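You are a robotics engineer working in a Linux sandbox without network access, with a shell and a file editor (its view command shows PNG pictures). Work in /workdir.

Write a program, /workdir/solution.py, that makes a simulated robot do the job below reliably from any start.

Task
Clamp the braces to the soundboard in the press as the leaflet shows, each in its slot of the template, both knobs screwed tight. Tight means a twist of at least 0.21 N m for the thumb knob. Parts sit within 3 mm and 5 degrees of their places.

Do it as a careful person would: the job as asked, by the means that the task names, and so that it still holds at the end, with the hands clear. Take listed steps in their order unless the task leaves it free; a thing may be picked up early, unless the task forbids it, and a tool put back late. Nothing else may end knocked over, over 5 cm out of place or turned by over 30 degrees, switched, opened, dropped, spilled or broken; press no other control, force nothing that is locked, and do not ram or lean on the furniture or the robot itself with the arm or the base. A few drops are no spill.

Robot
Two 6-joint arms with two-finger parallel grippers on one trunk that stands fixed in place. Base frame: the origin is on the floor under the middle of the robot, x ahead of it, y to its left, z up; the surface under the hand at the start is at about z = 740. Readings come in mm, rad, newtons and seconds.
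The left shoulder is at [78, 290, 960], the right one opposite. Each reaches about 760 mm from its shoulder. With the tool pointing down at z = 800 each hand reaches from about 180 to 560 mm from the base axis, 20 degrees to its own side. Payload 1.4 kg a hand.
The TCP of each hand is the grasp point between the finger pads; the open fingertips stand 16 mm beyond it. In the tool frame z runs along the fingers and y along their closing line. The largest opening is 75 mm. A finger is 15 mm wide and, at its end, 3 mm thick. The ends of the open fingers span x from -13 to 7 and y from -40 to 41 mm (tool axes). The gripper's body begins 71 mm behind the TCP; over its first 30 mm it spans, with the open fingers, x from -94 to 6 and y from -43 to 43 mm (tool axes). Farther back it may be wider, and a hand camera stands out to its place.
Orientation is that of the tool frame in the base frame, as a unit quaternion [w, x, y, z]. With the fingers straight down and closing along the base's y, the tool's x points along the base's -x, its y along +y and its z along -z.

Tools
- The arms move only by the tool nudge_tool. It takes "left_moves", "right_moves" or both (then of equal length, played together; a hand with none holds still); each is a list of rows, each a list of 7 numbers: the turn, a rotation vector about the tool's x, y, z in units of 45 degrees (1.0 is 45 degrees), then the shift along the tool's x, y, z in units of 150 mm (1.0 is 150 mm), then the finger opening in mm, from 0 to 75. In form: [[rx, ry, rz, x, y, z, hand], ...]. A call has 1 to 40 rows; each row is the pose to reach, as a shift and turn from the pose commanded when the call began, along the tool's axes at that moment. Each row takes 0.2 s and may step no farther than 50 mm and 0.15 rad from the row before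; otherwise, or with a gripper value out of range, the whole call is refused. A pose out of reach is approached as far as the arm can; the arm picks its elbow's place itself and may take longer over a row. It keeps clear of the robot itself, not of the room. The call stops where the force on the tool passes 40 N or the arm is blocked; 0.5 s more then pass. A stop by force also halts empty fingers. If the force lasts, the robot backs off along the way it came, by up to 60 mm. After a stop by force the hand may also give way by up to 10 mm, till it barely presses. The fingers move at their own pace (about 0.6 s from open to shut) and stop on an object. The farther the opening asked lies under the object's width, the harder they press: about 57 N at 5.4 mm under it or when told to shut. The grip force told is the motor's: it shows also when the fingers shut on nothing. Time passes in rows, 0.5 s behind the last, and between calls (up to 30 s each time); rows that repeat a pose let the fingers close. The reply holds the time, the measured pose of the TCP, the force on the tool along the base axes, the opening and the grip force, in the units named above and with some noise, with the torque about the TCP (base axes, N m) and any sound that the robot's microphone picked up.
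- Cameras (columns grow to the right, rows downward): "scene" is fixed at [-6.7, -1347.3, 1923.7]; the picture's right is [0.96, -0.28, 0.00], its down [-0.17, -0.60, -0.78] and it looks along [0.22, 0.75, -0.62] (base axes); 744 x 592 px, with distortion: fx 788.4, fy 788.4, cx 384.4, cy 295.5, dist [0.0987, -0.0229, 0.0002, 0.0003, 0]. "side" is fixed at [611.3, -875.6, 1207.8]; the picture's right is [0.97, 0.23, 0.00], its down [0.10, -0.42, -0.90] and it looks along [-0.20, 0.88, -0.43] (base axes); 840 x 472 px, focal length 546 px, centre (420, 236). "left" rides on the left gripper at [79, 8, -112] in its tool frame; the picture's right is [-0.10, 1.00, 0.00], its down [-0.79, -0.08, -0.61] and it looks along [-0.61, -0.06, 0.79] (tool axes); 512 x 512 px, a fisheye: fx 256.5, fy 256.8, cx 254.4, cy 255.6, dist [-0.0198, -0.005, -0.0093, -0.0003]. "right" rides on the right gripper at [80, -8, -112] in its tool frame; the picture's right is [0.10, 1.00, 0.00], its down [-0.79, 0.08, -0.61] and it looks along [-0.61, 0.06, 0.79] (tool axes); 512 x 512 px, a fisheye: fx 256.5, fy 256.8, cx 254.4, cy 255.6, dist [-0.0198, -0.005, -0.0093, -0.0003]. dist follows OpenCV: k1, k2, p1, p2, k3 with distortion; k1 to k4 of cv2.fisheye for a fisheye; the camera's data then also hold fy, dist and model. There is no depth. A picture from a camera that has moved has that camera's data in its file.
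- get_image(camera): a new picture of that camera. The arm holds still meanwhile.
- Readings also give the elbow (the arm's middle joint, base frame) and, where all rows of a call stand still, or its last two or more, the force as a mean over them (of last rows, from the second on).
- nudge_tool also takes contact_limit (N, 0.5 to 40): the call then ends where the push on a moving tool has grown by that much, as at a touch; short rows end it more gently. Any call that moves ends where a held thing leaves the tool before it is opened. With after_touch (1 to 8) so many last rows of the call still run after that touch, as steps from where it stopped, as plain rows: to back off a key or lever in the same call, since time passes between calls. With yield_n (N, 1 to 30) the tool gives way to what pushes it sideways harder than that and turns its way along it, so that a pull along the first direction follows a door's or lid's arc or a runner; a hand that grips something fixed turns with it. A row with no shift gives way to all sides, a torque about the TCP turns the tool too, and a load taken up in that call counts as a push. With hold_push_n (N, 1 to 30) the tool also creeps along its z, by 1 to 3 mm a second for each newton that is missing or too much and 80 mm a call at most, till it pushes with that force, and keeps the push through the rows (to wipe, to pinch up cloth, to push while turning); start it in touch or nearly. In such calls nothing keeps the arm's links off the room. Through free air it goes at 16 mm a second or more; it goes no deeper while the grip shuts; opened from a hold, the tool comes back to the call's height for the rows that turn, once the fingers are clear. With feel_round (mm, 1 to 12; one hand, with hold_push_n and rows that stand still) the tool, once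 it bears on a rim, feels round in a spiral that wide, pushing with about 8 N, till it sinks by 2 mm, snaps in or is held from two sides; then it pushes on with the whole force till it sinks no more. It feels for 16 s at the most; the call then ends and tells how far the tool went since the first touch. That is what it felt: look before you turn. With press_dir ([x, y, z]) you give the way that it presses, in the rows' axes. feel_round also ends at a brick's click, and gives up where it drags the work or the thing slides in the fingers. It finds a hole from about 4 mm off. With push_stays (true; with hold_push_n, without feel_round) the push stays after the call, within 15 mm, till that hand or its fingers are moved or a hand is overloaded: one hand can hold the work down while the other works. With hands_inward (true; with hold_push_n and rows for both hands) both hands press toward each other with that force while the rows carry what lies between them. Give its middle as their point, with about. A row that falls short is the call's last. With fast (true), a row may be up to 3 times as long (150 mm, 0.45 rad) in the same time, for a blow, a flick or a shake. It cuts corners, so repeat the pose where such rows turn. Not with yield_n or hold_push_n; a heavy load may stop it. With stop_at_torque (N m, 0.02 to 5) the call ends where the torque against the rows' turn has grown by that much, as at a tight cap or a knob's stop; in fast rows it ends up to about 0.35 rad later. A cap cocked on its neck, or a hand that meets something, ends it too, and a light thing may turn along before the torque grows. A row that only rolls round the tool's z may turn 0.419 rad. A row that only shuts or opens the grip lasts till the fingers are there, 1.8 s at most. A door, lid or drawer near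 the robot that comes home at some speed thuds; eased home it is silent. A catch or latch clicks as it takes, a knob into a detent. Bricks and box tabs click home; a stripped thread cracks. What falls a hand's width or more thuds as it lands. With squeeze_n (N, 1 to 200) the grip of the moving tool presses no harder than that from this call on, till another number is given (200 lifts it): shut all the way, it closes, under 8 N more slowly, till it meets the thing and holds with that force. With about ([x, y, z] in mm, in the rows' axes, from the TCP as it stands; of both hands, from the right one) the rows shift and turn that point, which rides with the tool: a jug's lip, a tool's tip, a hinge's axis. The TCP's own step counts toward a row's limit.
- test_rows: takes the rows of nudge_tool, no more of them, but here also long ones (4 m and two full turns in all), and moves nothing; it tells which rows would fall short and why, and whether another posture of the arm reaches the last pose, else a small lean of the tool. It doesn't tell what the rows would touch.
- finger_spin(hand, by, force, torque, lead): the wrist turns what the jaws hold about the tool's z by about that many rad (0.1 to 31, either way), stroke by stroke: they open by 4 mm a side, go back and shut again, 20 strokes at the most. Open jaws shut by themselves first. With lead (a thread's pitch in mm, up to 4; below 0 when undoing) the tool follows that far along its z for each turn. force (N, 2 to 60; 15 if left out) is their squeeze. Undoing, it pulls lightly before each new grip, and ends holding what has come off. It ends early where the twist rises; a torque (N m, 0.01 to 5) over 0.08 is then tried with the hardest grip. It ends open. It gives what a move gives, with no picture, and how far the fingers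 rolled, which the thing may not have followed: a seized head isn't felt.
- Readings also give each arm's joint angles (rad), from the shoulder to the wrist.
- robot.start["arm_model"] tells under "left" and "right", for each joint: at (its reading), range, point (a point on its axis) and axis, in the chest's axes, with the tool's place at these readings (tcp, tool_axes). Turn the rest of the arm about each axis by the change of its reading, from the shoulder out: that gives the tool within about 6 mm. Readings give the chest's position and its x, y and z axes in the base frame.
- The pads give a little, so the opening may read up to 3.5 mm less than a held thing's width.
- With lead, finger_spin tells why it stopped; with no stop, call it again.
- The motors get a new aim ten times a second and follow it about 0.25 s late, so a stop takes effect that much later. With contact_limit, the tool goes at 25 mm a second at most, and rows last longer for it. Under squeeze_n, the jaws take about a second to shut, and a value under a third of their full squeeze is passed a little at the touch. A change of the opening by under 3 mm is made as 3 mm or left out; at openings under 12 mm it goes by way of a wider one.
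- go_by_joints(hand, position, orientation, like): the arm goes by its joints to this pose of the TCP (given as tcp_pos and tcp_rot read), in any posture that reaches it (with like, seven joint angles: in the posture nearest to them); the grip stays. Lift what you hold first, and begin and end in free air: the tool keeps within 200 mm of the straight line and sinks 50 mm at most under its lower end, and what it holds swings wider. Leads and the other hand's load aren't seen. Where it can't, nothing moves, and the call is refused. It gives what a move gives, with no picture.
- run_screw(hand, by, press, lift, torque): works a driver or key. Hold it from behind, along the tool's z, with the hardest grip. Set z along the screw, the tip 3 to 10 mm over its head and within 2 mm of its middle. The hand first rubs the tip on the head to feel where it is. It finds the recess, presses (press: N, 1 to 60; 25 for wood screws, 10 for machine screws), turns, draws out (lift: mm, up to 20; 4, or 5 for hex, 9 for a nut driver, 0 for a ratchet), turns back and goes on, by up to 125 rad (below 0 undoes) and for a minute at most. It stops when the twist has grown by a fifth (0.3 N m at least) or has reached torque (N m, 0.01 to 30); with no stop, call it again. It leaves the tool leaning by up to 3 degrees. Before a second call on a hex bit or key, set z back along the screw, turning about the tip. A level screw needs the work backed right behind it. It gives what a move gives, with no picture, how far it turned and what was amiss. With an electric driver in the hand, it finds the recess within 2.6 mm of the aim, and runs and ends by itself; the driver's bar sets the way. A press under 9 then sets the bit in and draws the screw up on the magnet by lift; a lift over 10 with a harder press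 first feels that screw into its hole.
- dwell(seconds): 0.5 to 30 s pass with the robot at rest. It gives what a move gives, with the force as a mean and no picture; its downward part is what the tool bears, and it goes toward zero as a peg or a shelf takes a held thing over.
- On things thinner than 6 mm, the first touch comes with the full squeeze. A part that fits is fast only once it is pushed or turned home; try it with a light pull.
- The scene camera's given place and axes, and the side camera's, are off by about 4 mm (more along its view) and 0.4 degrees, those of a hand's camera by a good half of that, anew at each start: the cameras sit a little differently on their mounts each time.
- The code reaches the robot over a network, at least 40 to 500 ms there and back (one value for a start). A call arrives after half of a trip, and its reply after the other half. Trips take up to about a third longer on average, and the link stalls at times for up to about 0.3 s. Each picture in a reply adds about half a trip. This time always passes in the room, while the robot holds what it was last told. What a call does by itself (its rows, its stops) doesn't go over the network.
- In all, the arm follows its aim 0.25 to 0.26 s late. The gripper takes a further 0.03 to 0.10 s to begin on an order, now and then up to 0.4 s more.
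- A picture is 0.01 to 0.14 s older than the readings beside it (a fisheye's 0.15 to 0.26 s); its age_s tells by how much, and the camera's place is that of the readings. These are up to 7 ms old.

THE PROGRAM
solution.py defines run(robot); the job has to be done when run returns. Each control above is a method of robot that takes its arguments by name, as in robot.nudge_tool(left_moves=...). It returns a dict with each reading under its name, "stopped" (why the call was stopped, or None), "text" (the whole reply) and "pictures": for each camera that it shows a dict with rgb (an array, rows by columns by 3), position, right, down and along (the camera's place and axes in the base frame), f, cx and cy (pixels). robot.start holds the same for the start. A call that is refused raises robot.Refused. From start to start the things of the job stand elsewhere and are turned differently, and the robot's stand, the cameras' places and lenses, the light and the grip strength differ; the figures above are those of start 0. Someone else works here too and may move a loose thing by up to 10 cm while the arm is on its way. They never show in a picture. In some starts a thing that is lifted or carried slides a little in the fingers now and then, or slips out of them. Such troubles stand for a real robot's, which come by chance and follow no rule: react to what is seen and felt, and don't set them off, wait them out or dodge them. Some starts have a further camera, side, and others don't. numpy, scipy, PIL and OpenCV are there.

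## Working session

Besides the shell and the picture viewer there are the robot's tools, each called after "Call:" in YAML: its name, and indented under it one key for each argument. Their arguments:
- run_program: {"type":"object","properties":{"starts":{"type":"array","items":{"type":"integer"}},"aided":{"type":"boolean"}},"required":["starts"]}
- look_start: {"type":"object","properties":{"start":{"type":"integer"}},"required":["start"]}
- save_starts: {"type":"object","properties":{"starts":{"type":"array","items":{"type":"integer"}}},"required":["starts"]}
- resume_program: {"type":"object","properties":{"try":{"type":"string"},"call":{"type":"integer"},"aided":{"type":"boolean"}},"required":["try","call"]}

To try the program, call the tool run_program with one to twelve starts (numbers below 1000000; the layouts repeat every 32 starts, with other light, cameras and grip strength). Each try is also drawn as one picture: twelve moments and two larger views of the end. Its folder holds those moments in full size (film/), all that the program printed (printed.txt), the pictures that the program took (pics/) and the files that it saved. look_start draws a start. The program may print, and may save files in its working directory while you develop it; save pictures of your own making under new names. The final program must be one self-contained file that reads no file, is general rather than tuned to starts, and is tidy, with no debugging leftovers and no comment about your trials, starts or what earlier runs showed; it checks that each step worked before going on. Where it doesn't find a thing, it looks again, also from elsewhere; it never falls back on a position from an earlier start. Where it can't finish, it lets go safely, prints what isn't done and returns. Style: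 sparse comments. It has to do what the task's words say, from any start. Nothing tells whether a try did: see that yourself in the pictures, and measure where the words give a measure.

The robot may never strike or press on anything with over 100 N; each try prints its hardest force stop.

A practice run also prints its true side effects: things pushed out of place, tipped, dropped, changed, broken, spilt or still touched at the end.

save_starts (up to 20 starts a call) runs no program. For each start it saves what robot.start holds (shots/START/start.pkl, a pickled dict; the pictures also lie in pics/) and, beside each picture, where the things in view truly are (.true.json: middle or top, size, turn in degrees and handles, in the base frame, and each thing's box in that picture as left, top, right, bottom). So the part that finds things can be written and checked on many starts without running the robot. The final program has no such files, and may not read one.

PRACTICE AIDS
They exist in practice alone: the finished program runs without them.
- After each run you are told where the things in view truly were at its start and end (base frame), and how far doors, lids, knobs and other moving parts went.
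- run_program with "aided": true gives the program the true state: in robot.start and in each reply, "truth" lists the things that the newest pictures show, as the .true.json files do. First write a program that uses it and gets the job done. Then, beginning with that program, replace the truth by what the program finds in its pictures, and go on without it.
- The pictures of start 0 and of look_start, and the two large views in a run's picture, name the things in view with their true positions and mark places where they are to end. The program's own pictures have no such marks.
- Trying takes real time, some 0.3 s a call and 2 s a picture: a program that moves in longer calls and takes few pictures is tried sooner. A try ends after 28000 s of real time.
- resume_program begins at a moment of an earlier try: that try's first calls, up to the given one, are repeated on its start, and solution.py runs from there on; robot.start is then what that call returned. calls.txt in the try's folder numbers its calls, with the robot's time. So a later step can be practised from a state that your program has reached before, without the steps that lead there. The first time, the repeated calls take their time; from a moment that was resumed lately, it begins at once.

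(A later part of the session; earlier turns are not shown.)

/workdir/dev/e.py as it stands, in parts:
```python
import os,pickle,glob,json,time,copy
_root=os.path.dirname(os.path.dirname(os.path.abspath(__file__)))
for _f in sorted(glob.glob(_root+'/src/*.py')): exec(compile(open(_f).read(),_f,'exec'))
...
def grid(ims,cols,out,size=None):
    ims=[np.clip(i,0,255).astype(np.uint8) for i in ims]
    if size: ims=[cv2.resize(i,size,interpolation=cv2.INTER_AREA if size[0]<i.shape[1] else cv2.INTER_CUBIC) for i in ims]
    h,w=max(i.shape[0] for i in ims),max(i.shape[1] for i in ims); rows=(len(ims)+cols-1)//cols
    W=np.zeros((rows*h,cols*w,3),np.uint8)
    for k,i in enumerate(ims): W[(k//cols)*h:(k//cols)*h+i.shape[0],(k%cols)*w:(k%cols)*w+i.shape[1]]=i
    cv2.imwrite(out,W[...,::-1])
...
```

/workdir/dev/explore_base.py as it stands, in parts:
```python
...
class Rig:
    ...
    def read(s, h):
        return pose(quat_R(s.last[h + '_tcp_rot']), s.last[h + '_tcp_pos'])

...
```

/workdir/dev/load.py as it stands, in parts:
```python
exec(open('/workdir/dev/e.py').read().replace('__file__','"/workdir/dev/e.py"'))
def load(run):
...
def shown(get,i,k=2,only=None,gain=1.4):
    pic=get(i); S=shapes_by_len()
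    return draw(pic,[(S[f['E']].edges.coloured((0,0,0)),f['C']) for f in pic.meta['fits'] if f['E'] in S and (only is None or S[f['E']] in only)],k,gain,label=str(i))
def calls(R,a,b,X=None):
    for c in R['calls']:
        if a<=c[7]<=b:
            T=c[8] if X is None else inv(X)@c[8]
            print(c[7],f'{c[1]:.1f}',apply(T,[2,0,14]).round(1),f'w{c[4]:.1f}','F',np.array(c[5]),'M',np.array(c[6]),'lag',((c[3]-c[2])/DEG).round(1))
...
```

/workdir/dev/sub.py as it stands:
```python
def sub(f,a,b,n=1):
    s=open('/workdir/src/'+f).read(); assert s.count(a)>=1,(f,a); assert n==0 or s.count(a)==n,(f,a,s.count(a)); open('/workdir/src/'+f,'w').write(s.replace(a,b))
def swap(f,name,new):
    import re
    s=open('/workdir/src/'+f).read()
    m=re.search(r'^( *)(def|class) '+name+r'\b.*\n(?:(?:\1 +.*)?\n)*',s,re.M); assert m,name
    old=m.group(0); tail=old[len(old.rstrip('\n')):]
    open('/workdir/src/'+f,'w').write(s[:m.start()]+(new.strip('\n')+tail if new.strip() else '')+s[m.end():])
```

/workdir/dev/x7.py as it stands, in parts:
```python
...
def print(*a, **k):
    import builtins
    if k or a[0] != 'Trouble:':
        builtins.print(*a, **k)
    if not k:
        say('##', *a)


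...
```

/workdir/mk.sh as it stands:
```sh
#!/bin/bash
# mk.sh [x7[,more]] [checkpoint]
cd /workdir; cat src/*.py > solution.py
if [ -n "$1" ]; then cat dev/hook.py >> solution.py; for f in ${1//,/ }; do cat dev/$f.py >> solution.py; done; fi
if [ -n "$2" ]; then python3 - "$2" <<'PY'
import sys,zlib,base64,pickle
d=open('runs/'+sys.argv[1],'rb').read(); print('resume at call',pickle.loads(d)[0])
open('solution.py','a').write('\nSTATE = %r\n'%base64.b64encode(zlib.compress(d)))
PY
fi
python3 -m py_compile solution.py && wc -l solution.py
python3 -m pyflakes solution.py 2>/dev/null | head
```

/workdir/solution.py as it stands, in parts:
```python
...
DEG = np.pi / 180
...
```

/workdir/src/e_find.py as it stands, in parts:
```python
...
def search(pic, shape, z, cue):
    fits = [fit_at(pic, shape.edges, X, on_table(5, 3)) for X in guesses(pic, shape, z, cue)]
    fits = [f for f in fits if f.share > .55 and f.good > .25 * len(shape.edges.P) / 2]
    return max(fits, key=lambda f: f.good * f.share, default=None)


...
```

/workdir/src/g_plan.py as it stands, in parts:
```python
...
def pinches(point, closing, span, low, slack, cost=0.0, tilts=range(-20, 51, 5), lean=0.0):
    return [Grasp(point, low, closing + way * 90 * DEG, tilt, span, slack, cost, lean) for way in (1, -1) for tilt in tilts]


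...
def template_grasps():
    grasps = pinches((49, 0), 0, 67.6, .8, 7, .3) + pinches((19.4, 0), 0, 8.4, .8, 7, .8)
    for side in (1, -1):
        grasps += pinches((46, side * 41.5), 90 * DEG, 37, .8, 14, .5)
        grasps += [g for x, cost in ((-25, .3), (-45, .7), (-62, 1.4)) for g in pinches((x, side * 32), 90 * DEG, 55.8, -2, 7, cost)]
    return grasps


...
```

Call:
run_program:
  starts: [0,1,2,3,4,6,7,9,11,14]
  aided: true

```text
start 0: the program ran to its end; ended at 323 s after 175 calls; force stops 0; side effects: none; picture: runs/042_start0/film.png
truly, at the start (base frame, mm): spruce soundboard middle [378.0, 399.0, 765.0], turned 180.0 degrees; orange template middle [404.0, -168.0, 767.0], turned 180.0 degrees; cross brace middle [244.0, -252.0, 748.0], turned 46.0 degrees; cross brace middle [316.0, -332.0, 752.0], turned 2.0 degrees; tail block middle [695.0, -229.0, 748.0], turned -65.0 degrees; fan brace middle [594.0, -402.0, 748.0], turned -176.0 degrees; fan brace middle [488.0, -389.0, 748.0], turned -176.0 degrees; fan brace middle [611.0, -182.0, 748.0], turned 98.0 degrees; clear caul middle [306.0, 104.0, 757.0], turned -91.0 degrees; thumb knob middle [599.0, 425.0, 748.0], turned -78.0 degrees; thumb knob middle [520.0, 573.0, 748.0], turned 87.0 degrees; press base middle [485.0, 90.0, 774.0], turned -90.0 degrees; brace holder middle [410.0, -309.0, 743.0], turned -88.0 degrees; soundboard rest middle [363.0, 399.0, 752.0], turned -90.0 degrees; template rest middle [389.0, -168.0, 752.0], turned -90.0 degrees
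truly, at the end (base frame, mm): spruce soundboard middle [485.0, 91.0, 765.0], turned -90.0 degrees; orange template middle [486.0, 89.0, 770.0], turned -90.0 degrees; cross brace middle [244.0, -252.0, 748.0], turned 46.0 degrees; cross brace middle [316.0, -332.0, 752.0], turned 2.0 degrees; tail block middle [695.0, -229.0, 748.0], turned -65.0 degrees; fan brace middle [594.0, -402.0, 748.0], turned -176.0 degrees; fan brace middle [488.0, -389.0, 748.0], turned -176.0 degrees; fan brace middle [611.0, -182.0, 748.0], turned 98.0 degrees; clear caul middle [306.0, 104.0, 757.0], turned -91.0 degrees; thumb knob middle [599.0, 425.0, 748.0], turned -78.0 degrees; thumb knob middle [520.0, 573.0, 748.0], turned 87.0 degrees; soundboard rest middle [363.0, 399.0, 752.0], turned -90.0 degrees; brace holder middle [410.0, -309.0, 743.0], turned -88.0 degrees; template rest middle [389.0, -168.0, 752.0], turned -90.0 degrees
left: [] real 300

start 1: the program ran to its end; ended at 371 s after 217 calls; force stops 0; side effects: none; picture: runs/042_start1/film.png
truly, at the start (base frame, mm): spruce soundboard middle [483.0, 267.0, 765.0], turned -180.0 degrees; orange template middle [511.0, -255.0, 767.0], turned 179.0 degrees; cross brace middle [693.0, -232.0, 748.0], turned 14.0 degrees; cross brace middle [666.0, -322.0, 748.0], turned 162.0 degrees; tail block middle [331.0, -348.0, 748.0], turned -105.0 degrees; fan brace middle [365.0, -494.0, 748.0], turned 140.0 degrees; fan brace middle [742.0, -472.0, 748.0], turned -179.0 degrees; fan brace middle [462.0, -472.0, 748.0], turned -175.0 degrees; clear caul middle [383.0, 2.0, 757.0], turned -92.0 degrees; thumb knob middle [558.0, 395.0, 748.0], turned -44.0 degrees; thumb knob middle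 [381.0, 441.0, 748.0], turned -111.0 degrees; soundboard rest middle [468.0, 267.0, 752.0], turned -90.0 degrees; press base middle [585.0, -10.0, 774.0], turned -90.0 degrees; brace holder middle [504.0, -402.0, 743.0], turned -90.0 degrees; template rest middle [496.0, -255.0, 752.0], turned -91.0 degrees
truly, at the end (base frame, mm): spruce soundboard middle [585.0, -10.0, 765.0], turned -90.0 degrees; orange template middle [586.0, -11.0, 770.0], turned -90.0 degrees; cross brace middle [693.0, -232.0, 748.0], turned 14.0 degrees; cross brace middle [666.0, -322.0, 748.0], turned 162.0 degrees; tail block middle [331.0, -348.0, 748.0], turned -105.0 degrees; fan brace middle [365.0, -494.0, 748.0], turned 140.0 degrees; fan brace middle [742.0, -472.0, 748.0], turned -179.0 degrees; fan brace middle [462.0, -472.0, 748.0], turned -175.0 degrees; clear caul middle [383.0, 2.0, 757.0], turned -92.0 degrees; thumb knob middle [558.0, 395.0, 748.0], turned -44.0 degrees; thumb knob middle [381.0, 441.0, 748.0], turned -111.0 degrees; brace holder middle [504.0, -402.0, 743.0], turned -90.0 degrees; soundboard rest middle [469.0, 267.0, 752.0], turned -90.0 degrees; template rest middle [496.0, -255.0, 752.0], turned -91.0 degrees
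left: [] real 349

start 2: the program ran to its end; ended at 322 s after 175 calls; force stops 0; side effects: none; picture: runs/042_start2/film.png
truly, at the start (base frame, mm): spruce soundboard middle [343.0, 318.0, 765.0], turned 178.0 degrees; orange template middle [410.0, -219.0, 767.0], turned 180.0 degrees; cross brace middle [622.0, -290.0, 748.0], turned 20.0 degrees; cross brace middle [237.0, -64.0, 748.0], turned 93.0 degrees; tail block middle [284.0, -465.0, 748.0], turned 162.0 degrees; fan brace middle [498.0, -524.0, 748.0], turned -139.0 degrees; fan brace middle [422.0, -455.0, 748.0], turned -165.0 degrees; fan brace middle [483.0, -299.0, 748.0], turned -177.0 degrees; clear caul middle [319.0, 37.0, 757.0], turned -87.0 degrees; thumb knob middle [578.0, 394.0, 748.0], turned -170.0 degrees; thumb knob middle [471.0, 542.0, 748.0], turned 97.0 degrees; press base middle [485.0, 40.0, 774.0], turned -90.0 degrees; soundboard rest middle [328.0, 319.0, 752.0], turned -92.0 degrees; brace holder middle [404.0, -352.0, 743.0], turned -90.0 degrees; template rest middle [395.0, -218.0, 752.0], turned -90.0 degrees; leaflet middle [736.0, -19.0, 873.0], turned -99.0 degrees
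truly, at the end (base frame, mm): spruce soundboard middle [485.0, 39.0, 765.0], turned -90.0 degrees; orange template middle [486.0, 40.0, 770.0], turned -90.0 degrees; cross brace middle [622.0, -290.0, 748.0], turned 20.0 degrees; cross brace middle [237.0, -64.0, 748.0], turned 93.0 degrees; tail block middle [284.0, -465.0, 748.0], turned 162.0 degrees; fan brace middle [498.0, -524.0, 748.0], turned -139.0 degrees; fan brace middle [422.0, -455.0, 748.0], turned -165.0 degrees; fan brace middle [483.0, -299.0, 748.0], turned -177.0 degrees; clear caul middle [319.0, 37.0, 757.0], turned -87.0 degrees; thumb knob middle [578.0, 394.0, 748.0], turned -170.0 degrees; thumb knob middle [471.0, 542.0, 748.0], turned 97.0 degrees; soundboard rest middle [329.0, 319.0, 752.0], turned -92.0 degrees; brace holder middle [404.0, -352.0, 743.0], turned -90.0 degrees; template rest middle [394.0, -218.0, 752.0], turned -90.0 degrees
left: [] real 302

start 3: the program ran to its end; ended at 490 s after 262 calls; force stops 0; side effects: none; picture: runs/042_start3/film.png
truly, at the start (base frame, mm): spruce soundboard middle [548.0, 189.0, 765.0], turned -176.0 degrees; orange template middle [460.0, -369.0, 767.0], turned 180.0 degrees; cross brace middle [393.0, -644.0, 748.0], turned -123.0 degrees; cross brace middle [307.0, -350.0, 748.0], turned 102.0 degrees; tail block middle [275.0, -480.0, 748.0], turned -100.0 degrees; fan brace middle [679.0, -385.0, 748.0], turned 24.0 degrees; fan brace middle [520.0, -441.0, 748.0], turned -7.0 degrees; fan brace middle [605.0, -583.0, 748.0], turned -141.0 degrees; clear caul middle [352.0, -107.0, 757.0], turned -89.0 degrees; thumb knob middle [315.0, 230.0, 748.0], turned 57.0 degrees; thumb knob middle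 [352.0, 366.0, 748.0], turned 32.0 degrees; template rest middle [445.0, -368.0, 752.0], turned -90.0 degrees; brace holder middle [454.0, -502.0, 743.0], turned -90.0 degrees; press base middle [535.0, -110.0, 774.0], turned -90.0 degrees; soundboard rest middle [533.0, 188.0, 752.0], turned -86.0 degrees
truly, at the end (base frame, mm): spruce soundboard middle [535.0, -110.0, 765.0], turned -90.0 degrees; orange template middle [536.0, -110.0, 770.0], turned -90.0 degrees; cross brace middle [393.0, -644.0, 748.0], turned -123.0 degrees; cross brace middle [307.0, -350.0, 748.0], turned 102.0 degrees; tail block middle [275.0, -480.0, 748.0], turned -100.0 degrees; fan brace middle [679.0, -385.0, 748.0], turned 24.0 degrees; fan brace middle [520.0, -441.0, 748.0], turned -7.0 degrees; fan brace middle [605.0, -583.0, 748.0], turned -141.0 degrees; clear caul middle [352.0, -107.0, 757.0], turned -89.0 degrees; thumb knob middle [315.0, 230.0, 748.0], turned 57.0 degrees; thumb knob middle [352.0, 366.0, 748.0], turned 32.0 degrees; brace holder middle [454.0, -502.0, 743.0], turned -90.0 degrees; template rest middle [439.0, -370.0, 752.0], turned -87.0 degrees
left: [] real 417

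start 4: the program ran to its end; ended at 398 s after 200 calls; force stops 0; side effects: none; picture: runs/042_start4/film.png
truly, at the start (base frame, mm): spruce soundboard middle [567.0, 320.0, 765.0], turned -176.0 degrees; orange template middle [510.0, -219.0, 767.0], turned 180.0 degrees; cross brace middle [472.0, -457.0, 748.0], turned -96.0 degrees; cross brace middle [398.0, -472.0, 748.0], turned 100.0 degrees; tail block middle [751.0, -240.0, 748.0], turned 97.0 degrees; fan brace middle [544.0, -301.0, 748.0], turned -5.0 degrees; fan brace middle [550.0, -456.0, 748.0], turned -107.0 degrees; fan brace middle [683.0, -476.0, 748.0], turned 21.0 degrees; clear caul middle [390.0, 33.0, 757.0], turned -86.0 degrees; thumb knob middle [402.0, 511.0, 748.0], turned 130.0 degrees; thumb knob middle [529.0, 460.0, 748.0], turned -121.0 degrees; brace holder middle [504.0, -352.0, 743.0], turned -90.0 degrees; soundboard rest middle [552.0, 319.0, 752.0], turned -86.0 degrees; template rest middle [495.0, -218.0, 752.0], turned -90.0 degrees
truly, at the end (base frame, mm): spruce soundboard middle [585.0, 40.0, 765.0], turned -90.0 degrees; orange template middle [586.0, 39.0, 770.0], turned -90.0 degrees; cross brace middle [472.0, -457.0, 748.0], turned -96.0 degrees; cross brace middle [398.0, -472.0, 748.0], turned 100.0 degrees; tail block middle [751.0, -240.0, 748.0], turned 97.0 degrees; fan brace middle [544.0, -301.0, 748.0], turned -5.0 degrees; fan brace middle [550.0, -456.0, 748.0], turned -107.0 degrees; fan brace middle [683.0, -476.0, 748.0], turned 21.0 degrees; clear caul middle [390.0, 33.0, 757.0], turned -86.0 degrees; thumb knob middle [402.0, 511.0, 748.0], turned 130.0 degrees; thumb knob middle [529.0, 460.0, 748.0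], turned -121.0 degrees; brace holder middle [504.0, -352.0, 743.0], turned -90.0 degrees; soundboard rest middle [552.0, 319.0, 752.0], turned -86.0 degrees; template rest middle [495.0, -218.0, 752.0], turned -90.0 degrees
left: [] real 363

start 6: the program ran to its end; ended at 440 s after 228 calls; force stops 0; side effects: none; picture: runs/042_start6/film.png
truly, at the start (base frame, mm): spruce soundboard middle [438.0, 359.0, 765.0], turned -176.0 degrees; orange template middle [458.0, -205.0, 767.0], turned -180.0 degrees; cross brace middle [273.0, -393.0, 748.0], turned -93.0 degrees; cross brace middle [493.0, -447.0, 748.0], turned -123.0 degrees; tail block middle [659.0, -368.0, 748.0], turned -90.0 degrees; fan brace middle [321.0, -272.0, 748.0], turned 43.0 degrees; fan brace middle [410.0, -444.0, 748.0], turned 131.0 degrees; fan brace middle [654.0, -187.0, 748.0], turned 86.0 degrees; clear caul middle [364.0, 50.0, 757.0], turned -89.0 degrees; thumb knob middle [380.0, 250.0, 748.0], turned 3.0 degrees; thumb knob middle [578.0, 403.0, 748.0], turned 66.0 degrees; template rest middle [443.0, -205.0, 752.0], turned -90.0 degrees; press base middle [535.0, 40.0, 774.0], turned -90.0 degrees; soundboard rest middle [423.0, 358.0, 752.0], turned -86.0 degrees; brace holder middle [454.0, -352.0, 743.0], turned -90.0 degrees
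truly, at the end (base frame, mm): spruce soundboard middle [535.0, 39.0, 765.0], turned -90.0 degrees; orange template middle [536.0, 39.0, 770.0], turned -90.0 degrees; cross brace middle [273.0, -393.0, 748.0], turned -93.0 degrees; cross brace middle [493.0, -447.0, 748.0], turned -123.0 degrees; tail block middle [659.0, -368.0, 748.0], turned -90.0 degrees; fan brace middle [321.0, -272.0, 748.0], turned 43.0 degrees; fan brace middle [410.0, -444.0, 748.0], turned 131.0 degrees; fan brace middle [654.0, -187.0, 748.0], turned 86.0 degrees; clear caul middle [364.0, 50.0, 757.0], turned -89.0 degrees; thumb knob middle [380.0, 250.0, 748.0], turned 3.0 degrees; thumb knob middle [578.0, 403.0, 748.0], turned 66.0 degrees; soundboard rest middle [424.0, 358.0, 752.0], turned -86.0 degrees; brace holder middle [454.0, -352.0, 743.0], turned -90.0 degrees; template rest middle [438.0, -206.0, 752.0], turned -87.0 degrees
left: [] real 357

start 7: the program ran to its end; ended at 322 s after 187 calls; force stops 0; side effects: none; picture: runs/042_start7/film.png
truly, at the start (base frame, mm): spruce soundboard middle [410.0, 215.0, 765.0], turned 180.0 degrees; orange template middle [401.0, -320.0, 767.0], turned 180.0 degrees; cross brace middle [422.0, -544.0, 748.0], turned 22.0 degrees; cross brace middle [286.0, -556.0, 748.0], turned 74.0 degrees; tail block middle [611.0, -569.0, 748.0], turned 1.0 degrees; fan brace middle [361.0, -399.0, 748.0], turned 1.0 degrees; fan brace middle [221.0, -357.0, 748.0], turned -80.0 degrees; fan brace middle [661.0, -408.0, 748.0], turned 12.0 degrees; clear caul middle [311.0, -80.0, 757.0], turned -93.0 degrees; thumb knob middle [427.0, 336.0, 748.0], turned 78.0 degrees; thumb knob middle [436.0, 466.0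, 748.0], turned -67.0 degrees; soundboard rest middle [395.0, 215.0, 752.0], turned -90.0 degrees; brace holder middle [404.0, -452.0, 743.0], turned -90.0 degrees; template rest middle [386.0, -319.0, 752.0], turned -90.0 degrees
truly, at the end (base frame, mm): spruce soundboard middle [485.0, -61.0, 765.0], turned -90.0 degrees; orange template middle [486.0, -60.0, 770.0], turned -90.0 degrees; cross brace middle [422.0, -544.0, 748.0], turned 22.0 degrees; cross brace middle [286.0, -556.0, 748.0], turned 74.0 degrees; tail block middle [611.0, -569.0, 748.0], turned 1.0 degrees; fan brace middle [361.0, -399.0, 748.0], turned 1.0 degrees; fan brace middle [221.0, -357.0, 748.0], turned -80.0 degrees; fan brace middle [661.0, -408.0, 748.0], turned 12.0 degrees; clear caul middle [311.0, -80.0, 757.0], turned -93.0 degrees; thumb knob middle [427.0, 336.0, 748.0], turned 78.0 degrees; thumb knob middle [436.0, 466.0, 748.0], turned -67.0 degrees; brace holder middle [404.0, -452.0, 743.0], turned -90.0 degrees; template rest middle [381.0, -319.0, 752.0], turned -90.0 degrees; soundboard rest middle [395.0, 215.0, 752.0], turned -90.0 degrees
left: [] real 296

start 9: the program ran to its end; ended at 353 s after 182 calls; force stops 0; side effects: none; picture: runs/042_start9/film.png
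truly, at the start (base frame, mm): spruce soundboard middle [478.0, 330.0, 765.0], turned 176.0 degrees; orange template middle [460.0, -219.0, 767.0], turned 180.0 degrees; cross brace middle [308.0, -213.0, 748.0], turned -40.0 degrees; cross brace middle [509.0, -295.0, 748.0], turned -167.0 degrees; tail block middle [418.0, -481.0, 748.0], turned -163.0 degrees; fan brace middle [623.0, -160.0, 748.0], turned -37.0 degrees; fan brace middle [645.0, -456.0, 748.0], turned 174.0 degrees; fan brace middle [662.0, -342.0, 748.0], turned -114.0 degrees; clear caul middle [343.0, 25.0, 757.0], turned -88.0 degrees; thumb knob middle [517.0, 487.0, 748.0], turned 131.0 degrees; thumb knob middle [293.0, 242.0, 748.0], turned 99.0 degrees; soundboard rest middle [463.0, 331.0, 752.0], turned -94.0 degrees; brace holder middle [454.0, -352.0, 743.0], turned -90.0 degrees; template rest middle [445.0, -218.0, 752.0], turned -90.0 degrees
truly, at the end (base frame, mm): spruce soundboard middle [535.0, 40.0, 765.0], turned -90.0 degrees; orange template middle [536.0, 40.0, 770.0], turned -90.0 degrees; cross brace middle [308.0, -213.0, 748.0], turned -40.0 degrees; cross brace middle [509.0, -295.0, 748.0], turned -167.0 degrees; tail block middle [418.0, -481.0, 748.0], turned -163.0 degrees; fan brace middle [623.0, -160.0, 748.0], turned -37.0 degrees; fan brace middle [645.0, -456.0, 748.0], turned 174.0 degrees; fan brace middle [662.0, -342.0, 748.0], turned -114.0 degrees; clear caul middle [343.0, 25.0, 757.0], turned -88.0 degrees; thumb knob middle [517.0, 487.0, 748.0], turned 131.0 degrees; thumb knob middle [293.0, 242.0, 748.0], turned 99.0 degrees; brace holder middle [454.0, -352.0, 743.0], turned -90.0 degrees; soundboard rest middle [464.0, 331.0, 752.0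], turned -94.0 degrees; template rest middle [445.0, -218.0, 752.0], turned -90.0 degrees
left: [] real 300

start 11: the program ran to its end; ended at 380 s after 200 calls; force stops 0; side effects: none; picture: runs/042_start11/film.png
truly, at the start (base frame, mm): spruce soundboard middle [581.0, 317.0, 765.0], turned 179.0 degrees; orange template middle [558.0, -205.0, 767.0], turned 178.0 degrees; cross brace middle [402.0, -205.0, 748.0], turned -82.0 degrees; cross brace middle [574.0, -437.0, 748.0], turned 99.0 degrees; tail block middle [533.0, -274.0, 748.0], turned -18.0 degrees; fan brace middle [758.0, -458.0, 748.0], turned 149.0 degrees; fan brace middle [438.0, -439.0, 748.0], turned 13.0 degrees; fan brace middle [753.0, -274.0, 748.0], turned -50.0 degrees; clear caul middle [443.0, 46.0, 757.0], turned -92.0 degrees; thumb knob middle [389.0, 315.0, 748.0], turned -47.0 degrees; thumb knob middle [416.0, 467.0, 748.0], turned -170.0 degrees; soundboard rest middle [566.0, 318.0, 752.0], turned -91.0 degrees; brace holder middle [563.0, -350.0, 743.0], turned -89.0 degrees; press base middle [635.0, 40.0, 774.0], turned -90.0 degrees
truly, at the end (base frame, mm): spruce soundboard middle [635.0, 40.0, 765.0], turned -90.0 degrees; orange template middle [636.0, 39.0, 770.0], turned -90.0 degrees; cross brace middle [402.0, -205.0, 748.0], turned -82.0 degrees; cross brace middle [574.0, -437.0, 748.0], turned 99.0 degrees; tail block middle [533.0, -274.0, 748.0], turned -18.0 degrees; fan brace middle [758.0, -458.0, 748.0], turned 149.0 degrees; fan brace middle [438.0, -439.0, 748.0], turned 13.0 degrees; fan brace middle [753.0, -274.0, 748.0], turned -50.0 degrees; clear caul middle [443.0, 46.0, 757.0], turned -92.0 degrees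; thumb knob middle [389.0, 315.0, 748.0], turned -47.0 degrees; thumb knob middle [416.0, 467.0, 748.0], turned -170.0 degrees; brace holder middle [563.0, -350.0, 743.0], turned -89.0 degrees; soundboard rest middle [566.0, 318.0, 752.0], turned -91.0 degrees; template rest middle [543.0, -201.0, 752.0], turned -90.0 degrees
left: [] real 327

start 14: the program ran to its end; ended at 308 s after 182 calls; force stops 0; side effects: none; picture: runs/042_start14/film.png
truly, at the start (base frame, mm): spruce soundboard middle [438.0, 317.0, 765.0], turned -178.0 degrees; orange template middle [467.0, -208.0, 767.0], turned 177.0 degrees; cross brace middle [293.0, -211.0, 748.0], turned -73.0 degrees; cross brace middle [294.0, -466.0, 748.0], turned 90.0 degrees; tail block middle [646.0, -404.0, 748.0], turned -39.0 degrees; fan brace middle [479.0, -548.0, 748.0], turned -60.0 degrees; fan brace middle [699.0, -333.0, 748.0], turned -162.0 degrees; fan brace middle [391.0, -441.0, 748.0], turned -177.0 degrees; clear caul middle [326.0, 41.0, 757.0], turned -90.0 degrees; thumb knob middle [553.0, 434.0, 748.0], turned -162.0 degrees; thumb knob middle [618.0, 501.0, 748.0], turned 32.0 degrees; template rest middle [452.0, -206.0, 752.0], turned -93.0 degrees; brace holder middle [454.0, -352.0, 743.0], turned -90.0 degrees; press base middle [535.0, 40.0, 774.0], turned -90.0 degrees; soundboard rest middle [423.0, 316.0, 752.0], turned -88.0 degrees
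truly, at the end (base frame, mm): spruce soundboard middle [535.0, 39.0, 765.0], turned -90.0 degrees; orange template middle [536.0, 40.0, 770.0], turned -90.0 degrees; cross brace middle [293.0, -211.0, 748.0], turned -73.0 degrees; cross brace middle [294.0, -466.0, 748.0], turned 90.0 degrees; tail block middle [646.0, -404.0, 748.0], turned -39.0 degrees; fan brace middle [479.0, -548.0, 748.0], turned -60.0 degrees; fan brace middle [699.0, -333.0, 748.0], turned -162.0 degrees; fan brace middle [391.0, -441.0, 748.0], turned -177.0 degrees; clear caul middle [326.0, 41.0, 757.0], turned -90.0 degrees; thumb knob middle [553.0, 434.0, 748.0], turned -162.0 degrees; thumb knob middle [618.0, 501.0, 748.0], turned 32.0 degrees; soundboard rest middle [424.0, 316.0, 752.0], turned -87.0 degrees; brace holder middle [454.0, -352.0, 743.0], turned -90.0 degrees; template rest middle [452.0, -206.0, 752.0], turned -93.0 degrees
left: [] real 279
```

```bash
cd /workdir && for d in runs/042_*; do echo == $d; grep -E "##|again" $d/log.txt | grep -v "left:" | sed -e 's/.*test drop of the /DROP /' -e 's/^\[[^]]*\] //' -e 's/again \([a-z]*\) \[.*\] \[(/ -> (/' | tr -d '\n' | sed -e 's/  */ /g' -e 's/DROP/\nDROP/g' | grep . | cut -c1-220; done | awk '/^==/{print;next}{printf "%s | ", $0} END{print ""}' | sed -e 's/DROP soundboard at/B/g' -e 's/DROP template at/T/g' -e 's/, \[[^]]*\] ->/ ->/g'; python3 - <<'EOF'
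exec(open('/workdir/dev/e.py').read().replace('__file__','"/workdir/dev/e.py"'))
EOF
```

```text
== runs/042_start0
B 0.75 -> ([431, 216, 791], -123, 21)] | B 0.44 -> ([436, 201, 792], -114, 20)] | T 0.24 -> ([435, -144, 766], -175, 0)] | T 0.71 -> ([486, 10, 795], -130, 26)] | == runs/042_start1
B 0.33 -> ([444, 263, 765], -169, 0)] | B 0.47 -> ([488, 151, 776], -142, 10)]## Trouble: the left arm was stopped: stopped in row 8 (left hand): the held thing left the tool; the commanded pose is now the measured one -> ([4 | T 0.58 -> ([597, -180, 783], -148, 13)] | T 0.60 -> ([628, -96, 789], -132, 24)] | == runs/042_start11
## Trouble: the left arm was stopped: stopped in row 10 (left hand): the held thing left the tool; the commanded pose is now the measured one -> ([587, 320, 765], 172, 0)] | B 0.93 -> ([605, 80, 792], -107, 11)] | T 0.32 -> ([548, -209, 767], -180, 0)] | T 0.18 -> ([545, -206, 767], -177, 1)] | == runs/042_start14
B 0.12 -> ([441, 313, 765], -173, 0)] | B 0.51 -> ([446, 311, 765], -170, 0)] | T 0.09 -> ([470, -208, 767], 177, 0)] | T 0.39 -> ([517, -162, 777], -171, 11)] | == runs/042_start2
B 0.22 -> ([362, 304, 765], -180, 0)] | B 0.93 -> ([449, 79, 792], -110, 11)] | T 0.12 -> ([401, -222, 767], 180, 0)] | T 0.39 -> ([433, -169, 776], -171, 11)] | == runs/042_start3
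B 0.21 -> ([550, 191, 765], -175, 0)] | B 0.65 -> ([548, 191, 765], -173, 0)]## Trouble: the fingers missed the template -> ([462, -378, 767], 179, 0)] | T 0.52 -> ([512, -323, 776], 179, 12)] | T 0.16 -> ([556, -314, 774], -163, 18)] | == runs/042_start4
B 0.26 -> ([570, 317, 765], -173, 0)] | B 0.66 -> ([574, 317, 765], -169, 0)] | T 0.40 -> ([562, -171, 776], -169, 10)] | T 0.62 -> ([648, -70, 785], -126, 25)] | == runs/042_start6
B 0.79 -> ([479, 149, 790], -111, 20)]## Trouble: the left arm was stopped: stopped in row 11 (left hand): the held thing left the tool; the commanded pose is now the measured one -> ([ | B 0.57 -> ([527, 133, 778], -105, 5)]## Trouble: the fingers missed the template -> ([464, -193, 767], 174, 0)] | T 0.51 -> ([503, -115, 781], -157, 14)] | T 0.48 -> ([506, -72, 779], -140, 10)] | == runs/042_start7
B 0.44 -> ([415, 213, 765], -175, 0)] | B 0.36 -> ([418, 209, 765], -170, 0)] | T 0.41 -> ([453, -268, 777], -166, 10)] | T 0.63 -> ([481, -144, 795], -131, 27)] | == runs/042_start9
B 0.58 -> ([462, 206, 771], -134, 17)] | B 0.58 -> ([484, 148, 791], -118, 20)] | T 0.21 -> ([490, -205, 766], -176, 0)] | T 0.23 -> ([506, -194, 766], -174, 0)] | 
```

```bash
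cd /workdir && grep -B1 -A3 "missed the template" runs/042_start{3,6}/log.txt runs/040_start131/log.txt | cut -c1-210; cat > /tmp/t.py <<'EOF'
exec(open('/workdir/dev/load.py').read())
import re
ims=[]
for run in ('042_start3','042_start6','040_start131'):
    R,get=load(run)
    l=[x for x in open(f'runs/{run}/log.txt') if 'missed the template' in x][0]
    c,p=map(int,re.search(r'c(\d+) p(\d+)',l).groups())
    pic=get(p); X=pic.T@pic.meta['fits'][-1]['C']
    print(run,[round(f['share'],2) for f in pic.meta['fits']]); calls(R,c-7,c,X)
    ims.append(shown(get,p,1))
grid(ims,3,'/tmp/v.png')
EOF
python3 /tmp/t.py
```

```text
runs/042_start3/log.txt-[341s c179 p52] done the soundboard real 312
runs/042_start3/log.txt:[362s c190 p53] ## Trouble: the fingers missed the template
runs/042_start3/log.txt-[370s c195 p54] press [ 536.13 -118.63] 89.2 [0.78] [([462, -378, 767], 179, 0)]
runs/042_start3/log.txt-[373s c197 p55] again template [  -0.      0.     -0.03  459.19 -384.54  764.39] [([462, -378, 767], 179, 0)]
runs/042_start3/log.txt-[391s c207 p57] took @435,-353 lean 0 template right tilt 15 [-25.    32.     1.23] span 55.8 width 54.5 calls 10
--
runs/042_start6/log.txt-[242s c129 p34] done the soundboard real 200
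runs/042_start6/log.txt:[263s c140 p35] ## Trouble: the fingers missed the template
runs/042_start6/log.txt-[272s c145 p36] press [534.53  40.09] 89.9 [0.78] [([464, -193, 767], 174, 0)]
runs/042_start6/log.txt-[274s c147 p37] again template [  -0.     -0.     -0.09  461.08 -190.29  764.14] [([464, -193, 767], 174, 0)]
runs/042_start6/log.txt-[290s c155 p39] took @437,-157 lean 0 template right tilt 30 [-25.    32.     2.23] span 55.8 width 54.3 calls 8
--
runs/040_start131/log.txt-[228s c118 p38] done the soundboard real 221
runs/040_start131/log.txt:[248s c129 p39] ## Trouble: the fingers missed the template
runs/040_start131/log.txt-[255s c134 p40] press [ 535.4  -117.88] 89.3 [0.78] [([461, -361, 767], 178, 0)]
runs/040_start131/log.txt-[258s c136 p41] again template [  -0.01    0.     -0.04  457.54 -366.48  763.89] [([461, -361, 767], 178, 0)]
runs/040_start131/log.txt-[273s c146 p43] took @435,-334 lean 0 template right tilt 15 [-25.    32.     1.23] span 55.8 width 54.1 calls 10
042_start3 [0.95]
183 351.5 [-28.   32.3  12.6] w62.9 F [-0.6  0.1  0.4] M [-0.03  0.07  0.  ] lag [ 0.1 -2.9 -0.8  2.4 -0.2  0.1]
184 353.0 [-25.   32.   12.8] w62.9 F [ 1.  -0.1  0.1] M [-0.01  0.06  0.  ] lag [ 0.  -0.5  0.  -0.   0.1  0.2]
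185 355.2 [-24.8  30.6   9. ] w62.9 F [-2.8  0.5  4.3] M [-0.21  0.04 -0.08] lag [-0.1 -0.5 -0.7  1.2 -0.8 -0.4]
186 356.7 [-24.6  30.5   8.9] w62.9 F [-2.3  0.4  5.3] M [-0.18  0.01 -0.06] lag [-0.1  0.9  0.3 -1.3 -0.7 -0.2]
187 358.2 [-24.5  30.5   8.7] w62.9 F [-1.  -0.1  6.3] M [-0.17  0.07 -0.04] lag [-0.   1.   0.1 -1.1 -0.6 -0.2]
188 359.7 [-24.4  30.5   8.7] w62.9 F [-1.3  1.2  6.1] M [-0.2  -0.04 -0.06] lag [-0.   1.2  0.  -1.1 -0.6 -0.1]
189 360.8 [-21.9  32.3   9.9] w0.0 F [0.5 0.2 1.5] M [0.   0.04 0.  ] lag [ 0.   1.4  0.1 -0.8 -0.  -0.1]
190 362.1 [-21.6  32.1   9.9] w62.9 F [-1.3  0.5  0.6] M [ 0.    0.03 -0.04] lag [-0.1  0.2  0.1 -0.1  0.1 -0.1]
042_start6 [0.98]
133 252.8 [-30.7  29.7  12.6] w63.0 F [-0.8 -0.8 -1. ] M [0.   0.   0.03] lag [ 0.2 -3.  -1.4  3.1 -0.  -0.1]
134 254.3 [-25.3  31.3  14.9] w63.0 F [ 1.1  0.5 -0.7] M [-0.03  0.04  0.02] lag [ 0.2 -0.1 -0.6  0.7  0.3 -0.1]
135 256.1 [-20.2  31.5  10.5] w63.0 F [-1.1 -1.2  2.2] M [-0.1  -0.04 -0.02] lag [-0.1 -1.4 -0.4  2.4 -0.7  0.4]
136 257.7 [-20.   31.1  10.1] w63.0 F [-3.6 -0.1  4.5] M [-0.12  0.02 -0.06] lag [ 0.2  1.  -0.3  0.3 -0.4  0.3]
137 259.2 [-20.1  31.5  10.2] w63.0 F [-1.1 -0.9  4.4] M [-0.16  0.   -0.02] lag [ 0.   1.1 -0.2 -0.1 -0.7  0.1]
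138 260.9 [-20.1  31.7  10.2] w63.0 F [-2.1 -0.6  4.6] M [-0.17  0.02 -0.02] lag [-0.1  1.1 -0.2  0.2 -1.   0.4]
139 262.1 [-19.7  31.5  10.8] w0.0 F [-0.2 -0.7  1.1] M [-0.04 -0.02  0.02] lag [ 0.   1.3 -0.2  0.3 -0.9  0.5]
140 263.2 [-19.6  31.6  10.9] w63.0 F [ 0.6 -0.5  0.2] M [-0.03 -0.04  0.02] lag [ 0.   0.3 -0.2  0.1 -0.4  0.2]
040_start131 [0.94]
122 238.2 [-27.   32.1  14. ] w63.0 F [1.8 0.2 0.2] M [-0.01  0.04  0.01] lag [ 0.1 -2.5 -1.   2.8 -0.2  0.2]
123 239.6 [-25.   31.5  14.1] w63.0 F [-0.1  0.2 -0.1] M [-0.02  0.03 -0.01] lag [ 0.1 -0.1 -0.2  0.1  0.2  0.3]
124 241.8 [-24.6  31.    8. ] w63.0 F [-3.1  1.1  3.9] M [-0.11  0.01 -0.03] lag [-0.  -1.  -0.5  1.3 -0.5 -0.4]
125 243.2 [-24.4  30.    8.1] w62.8 F [-3.   0.6  5.1] M [-0.19  0.05  0.01] lag [ 0.1  0.8  0.3 -1.2 -0.3 -0.1]
126 244.5 [-24.2  29.9   7.9] w62.8 F [-2.4  1.4  5.4] M [-0.24  0.03 -0.08] lag [ 0.2  0.8  0.3 -1.1 -0.3  0.1]
127 245.9 [-24.2  30.    7.9] w63.0 F [-3.   0.8  6. ] M [-0.26 -0.01 -0.07] lag [ 0.   1.   0.2 -1.1 -0.7 -0. ]
128 246.8 [-22.6  31.2   8.8] w0.0 F [-1.5  0.   0.8] M [0.   0.01 0.05] lag [-0.1  1.3  0.  -0.8 -0.7  0. ]
129 247.8 [-22.3  31.6   8.8] w62.8 F [-0.5 -0.6  0.4] M [-0.01  0.07  0.01] lag [-0.1  0.3 -0.  -0.2 -0.   0. ]
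```

```bash
cd /workdir && python3 - <<'EOF'
exec(open('dev/sub.py').read())
sub('g_plan.py',"pinches((x, side * 32), 90 * DEG, 55.8, -2, 7, cost)","pinches((x, side * 32.7), 90 * DEG, 55.8, -2, 7, cost)")
EOF
./mk.sh x7,x14; echo "LAST = 13; TRIALS = 5; DROPS = {'cross brace': 1, 'fan brace': 1, 'tail block': 1, 'knob': 1, 'caul': 1}" >> solution.py
```

```text
2258 solution.py
```

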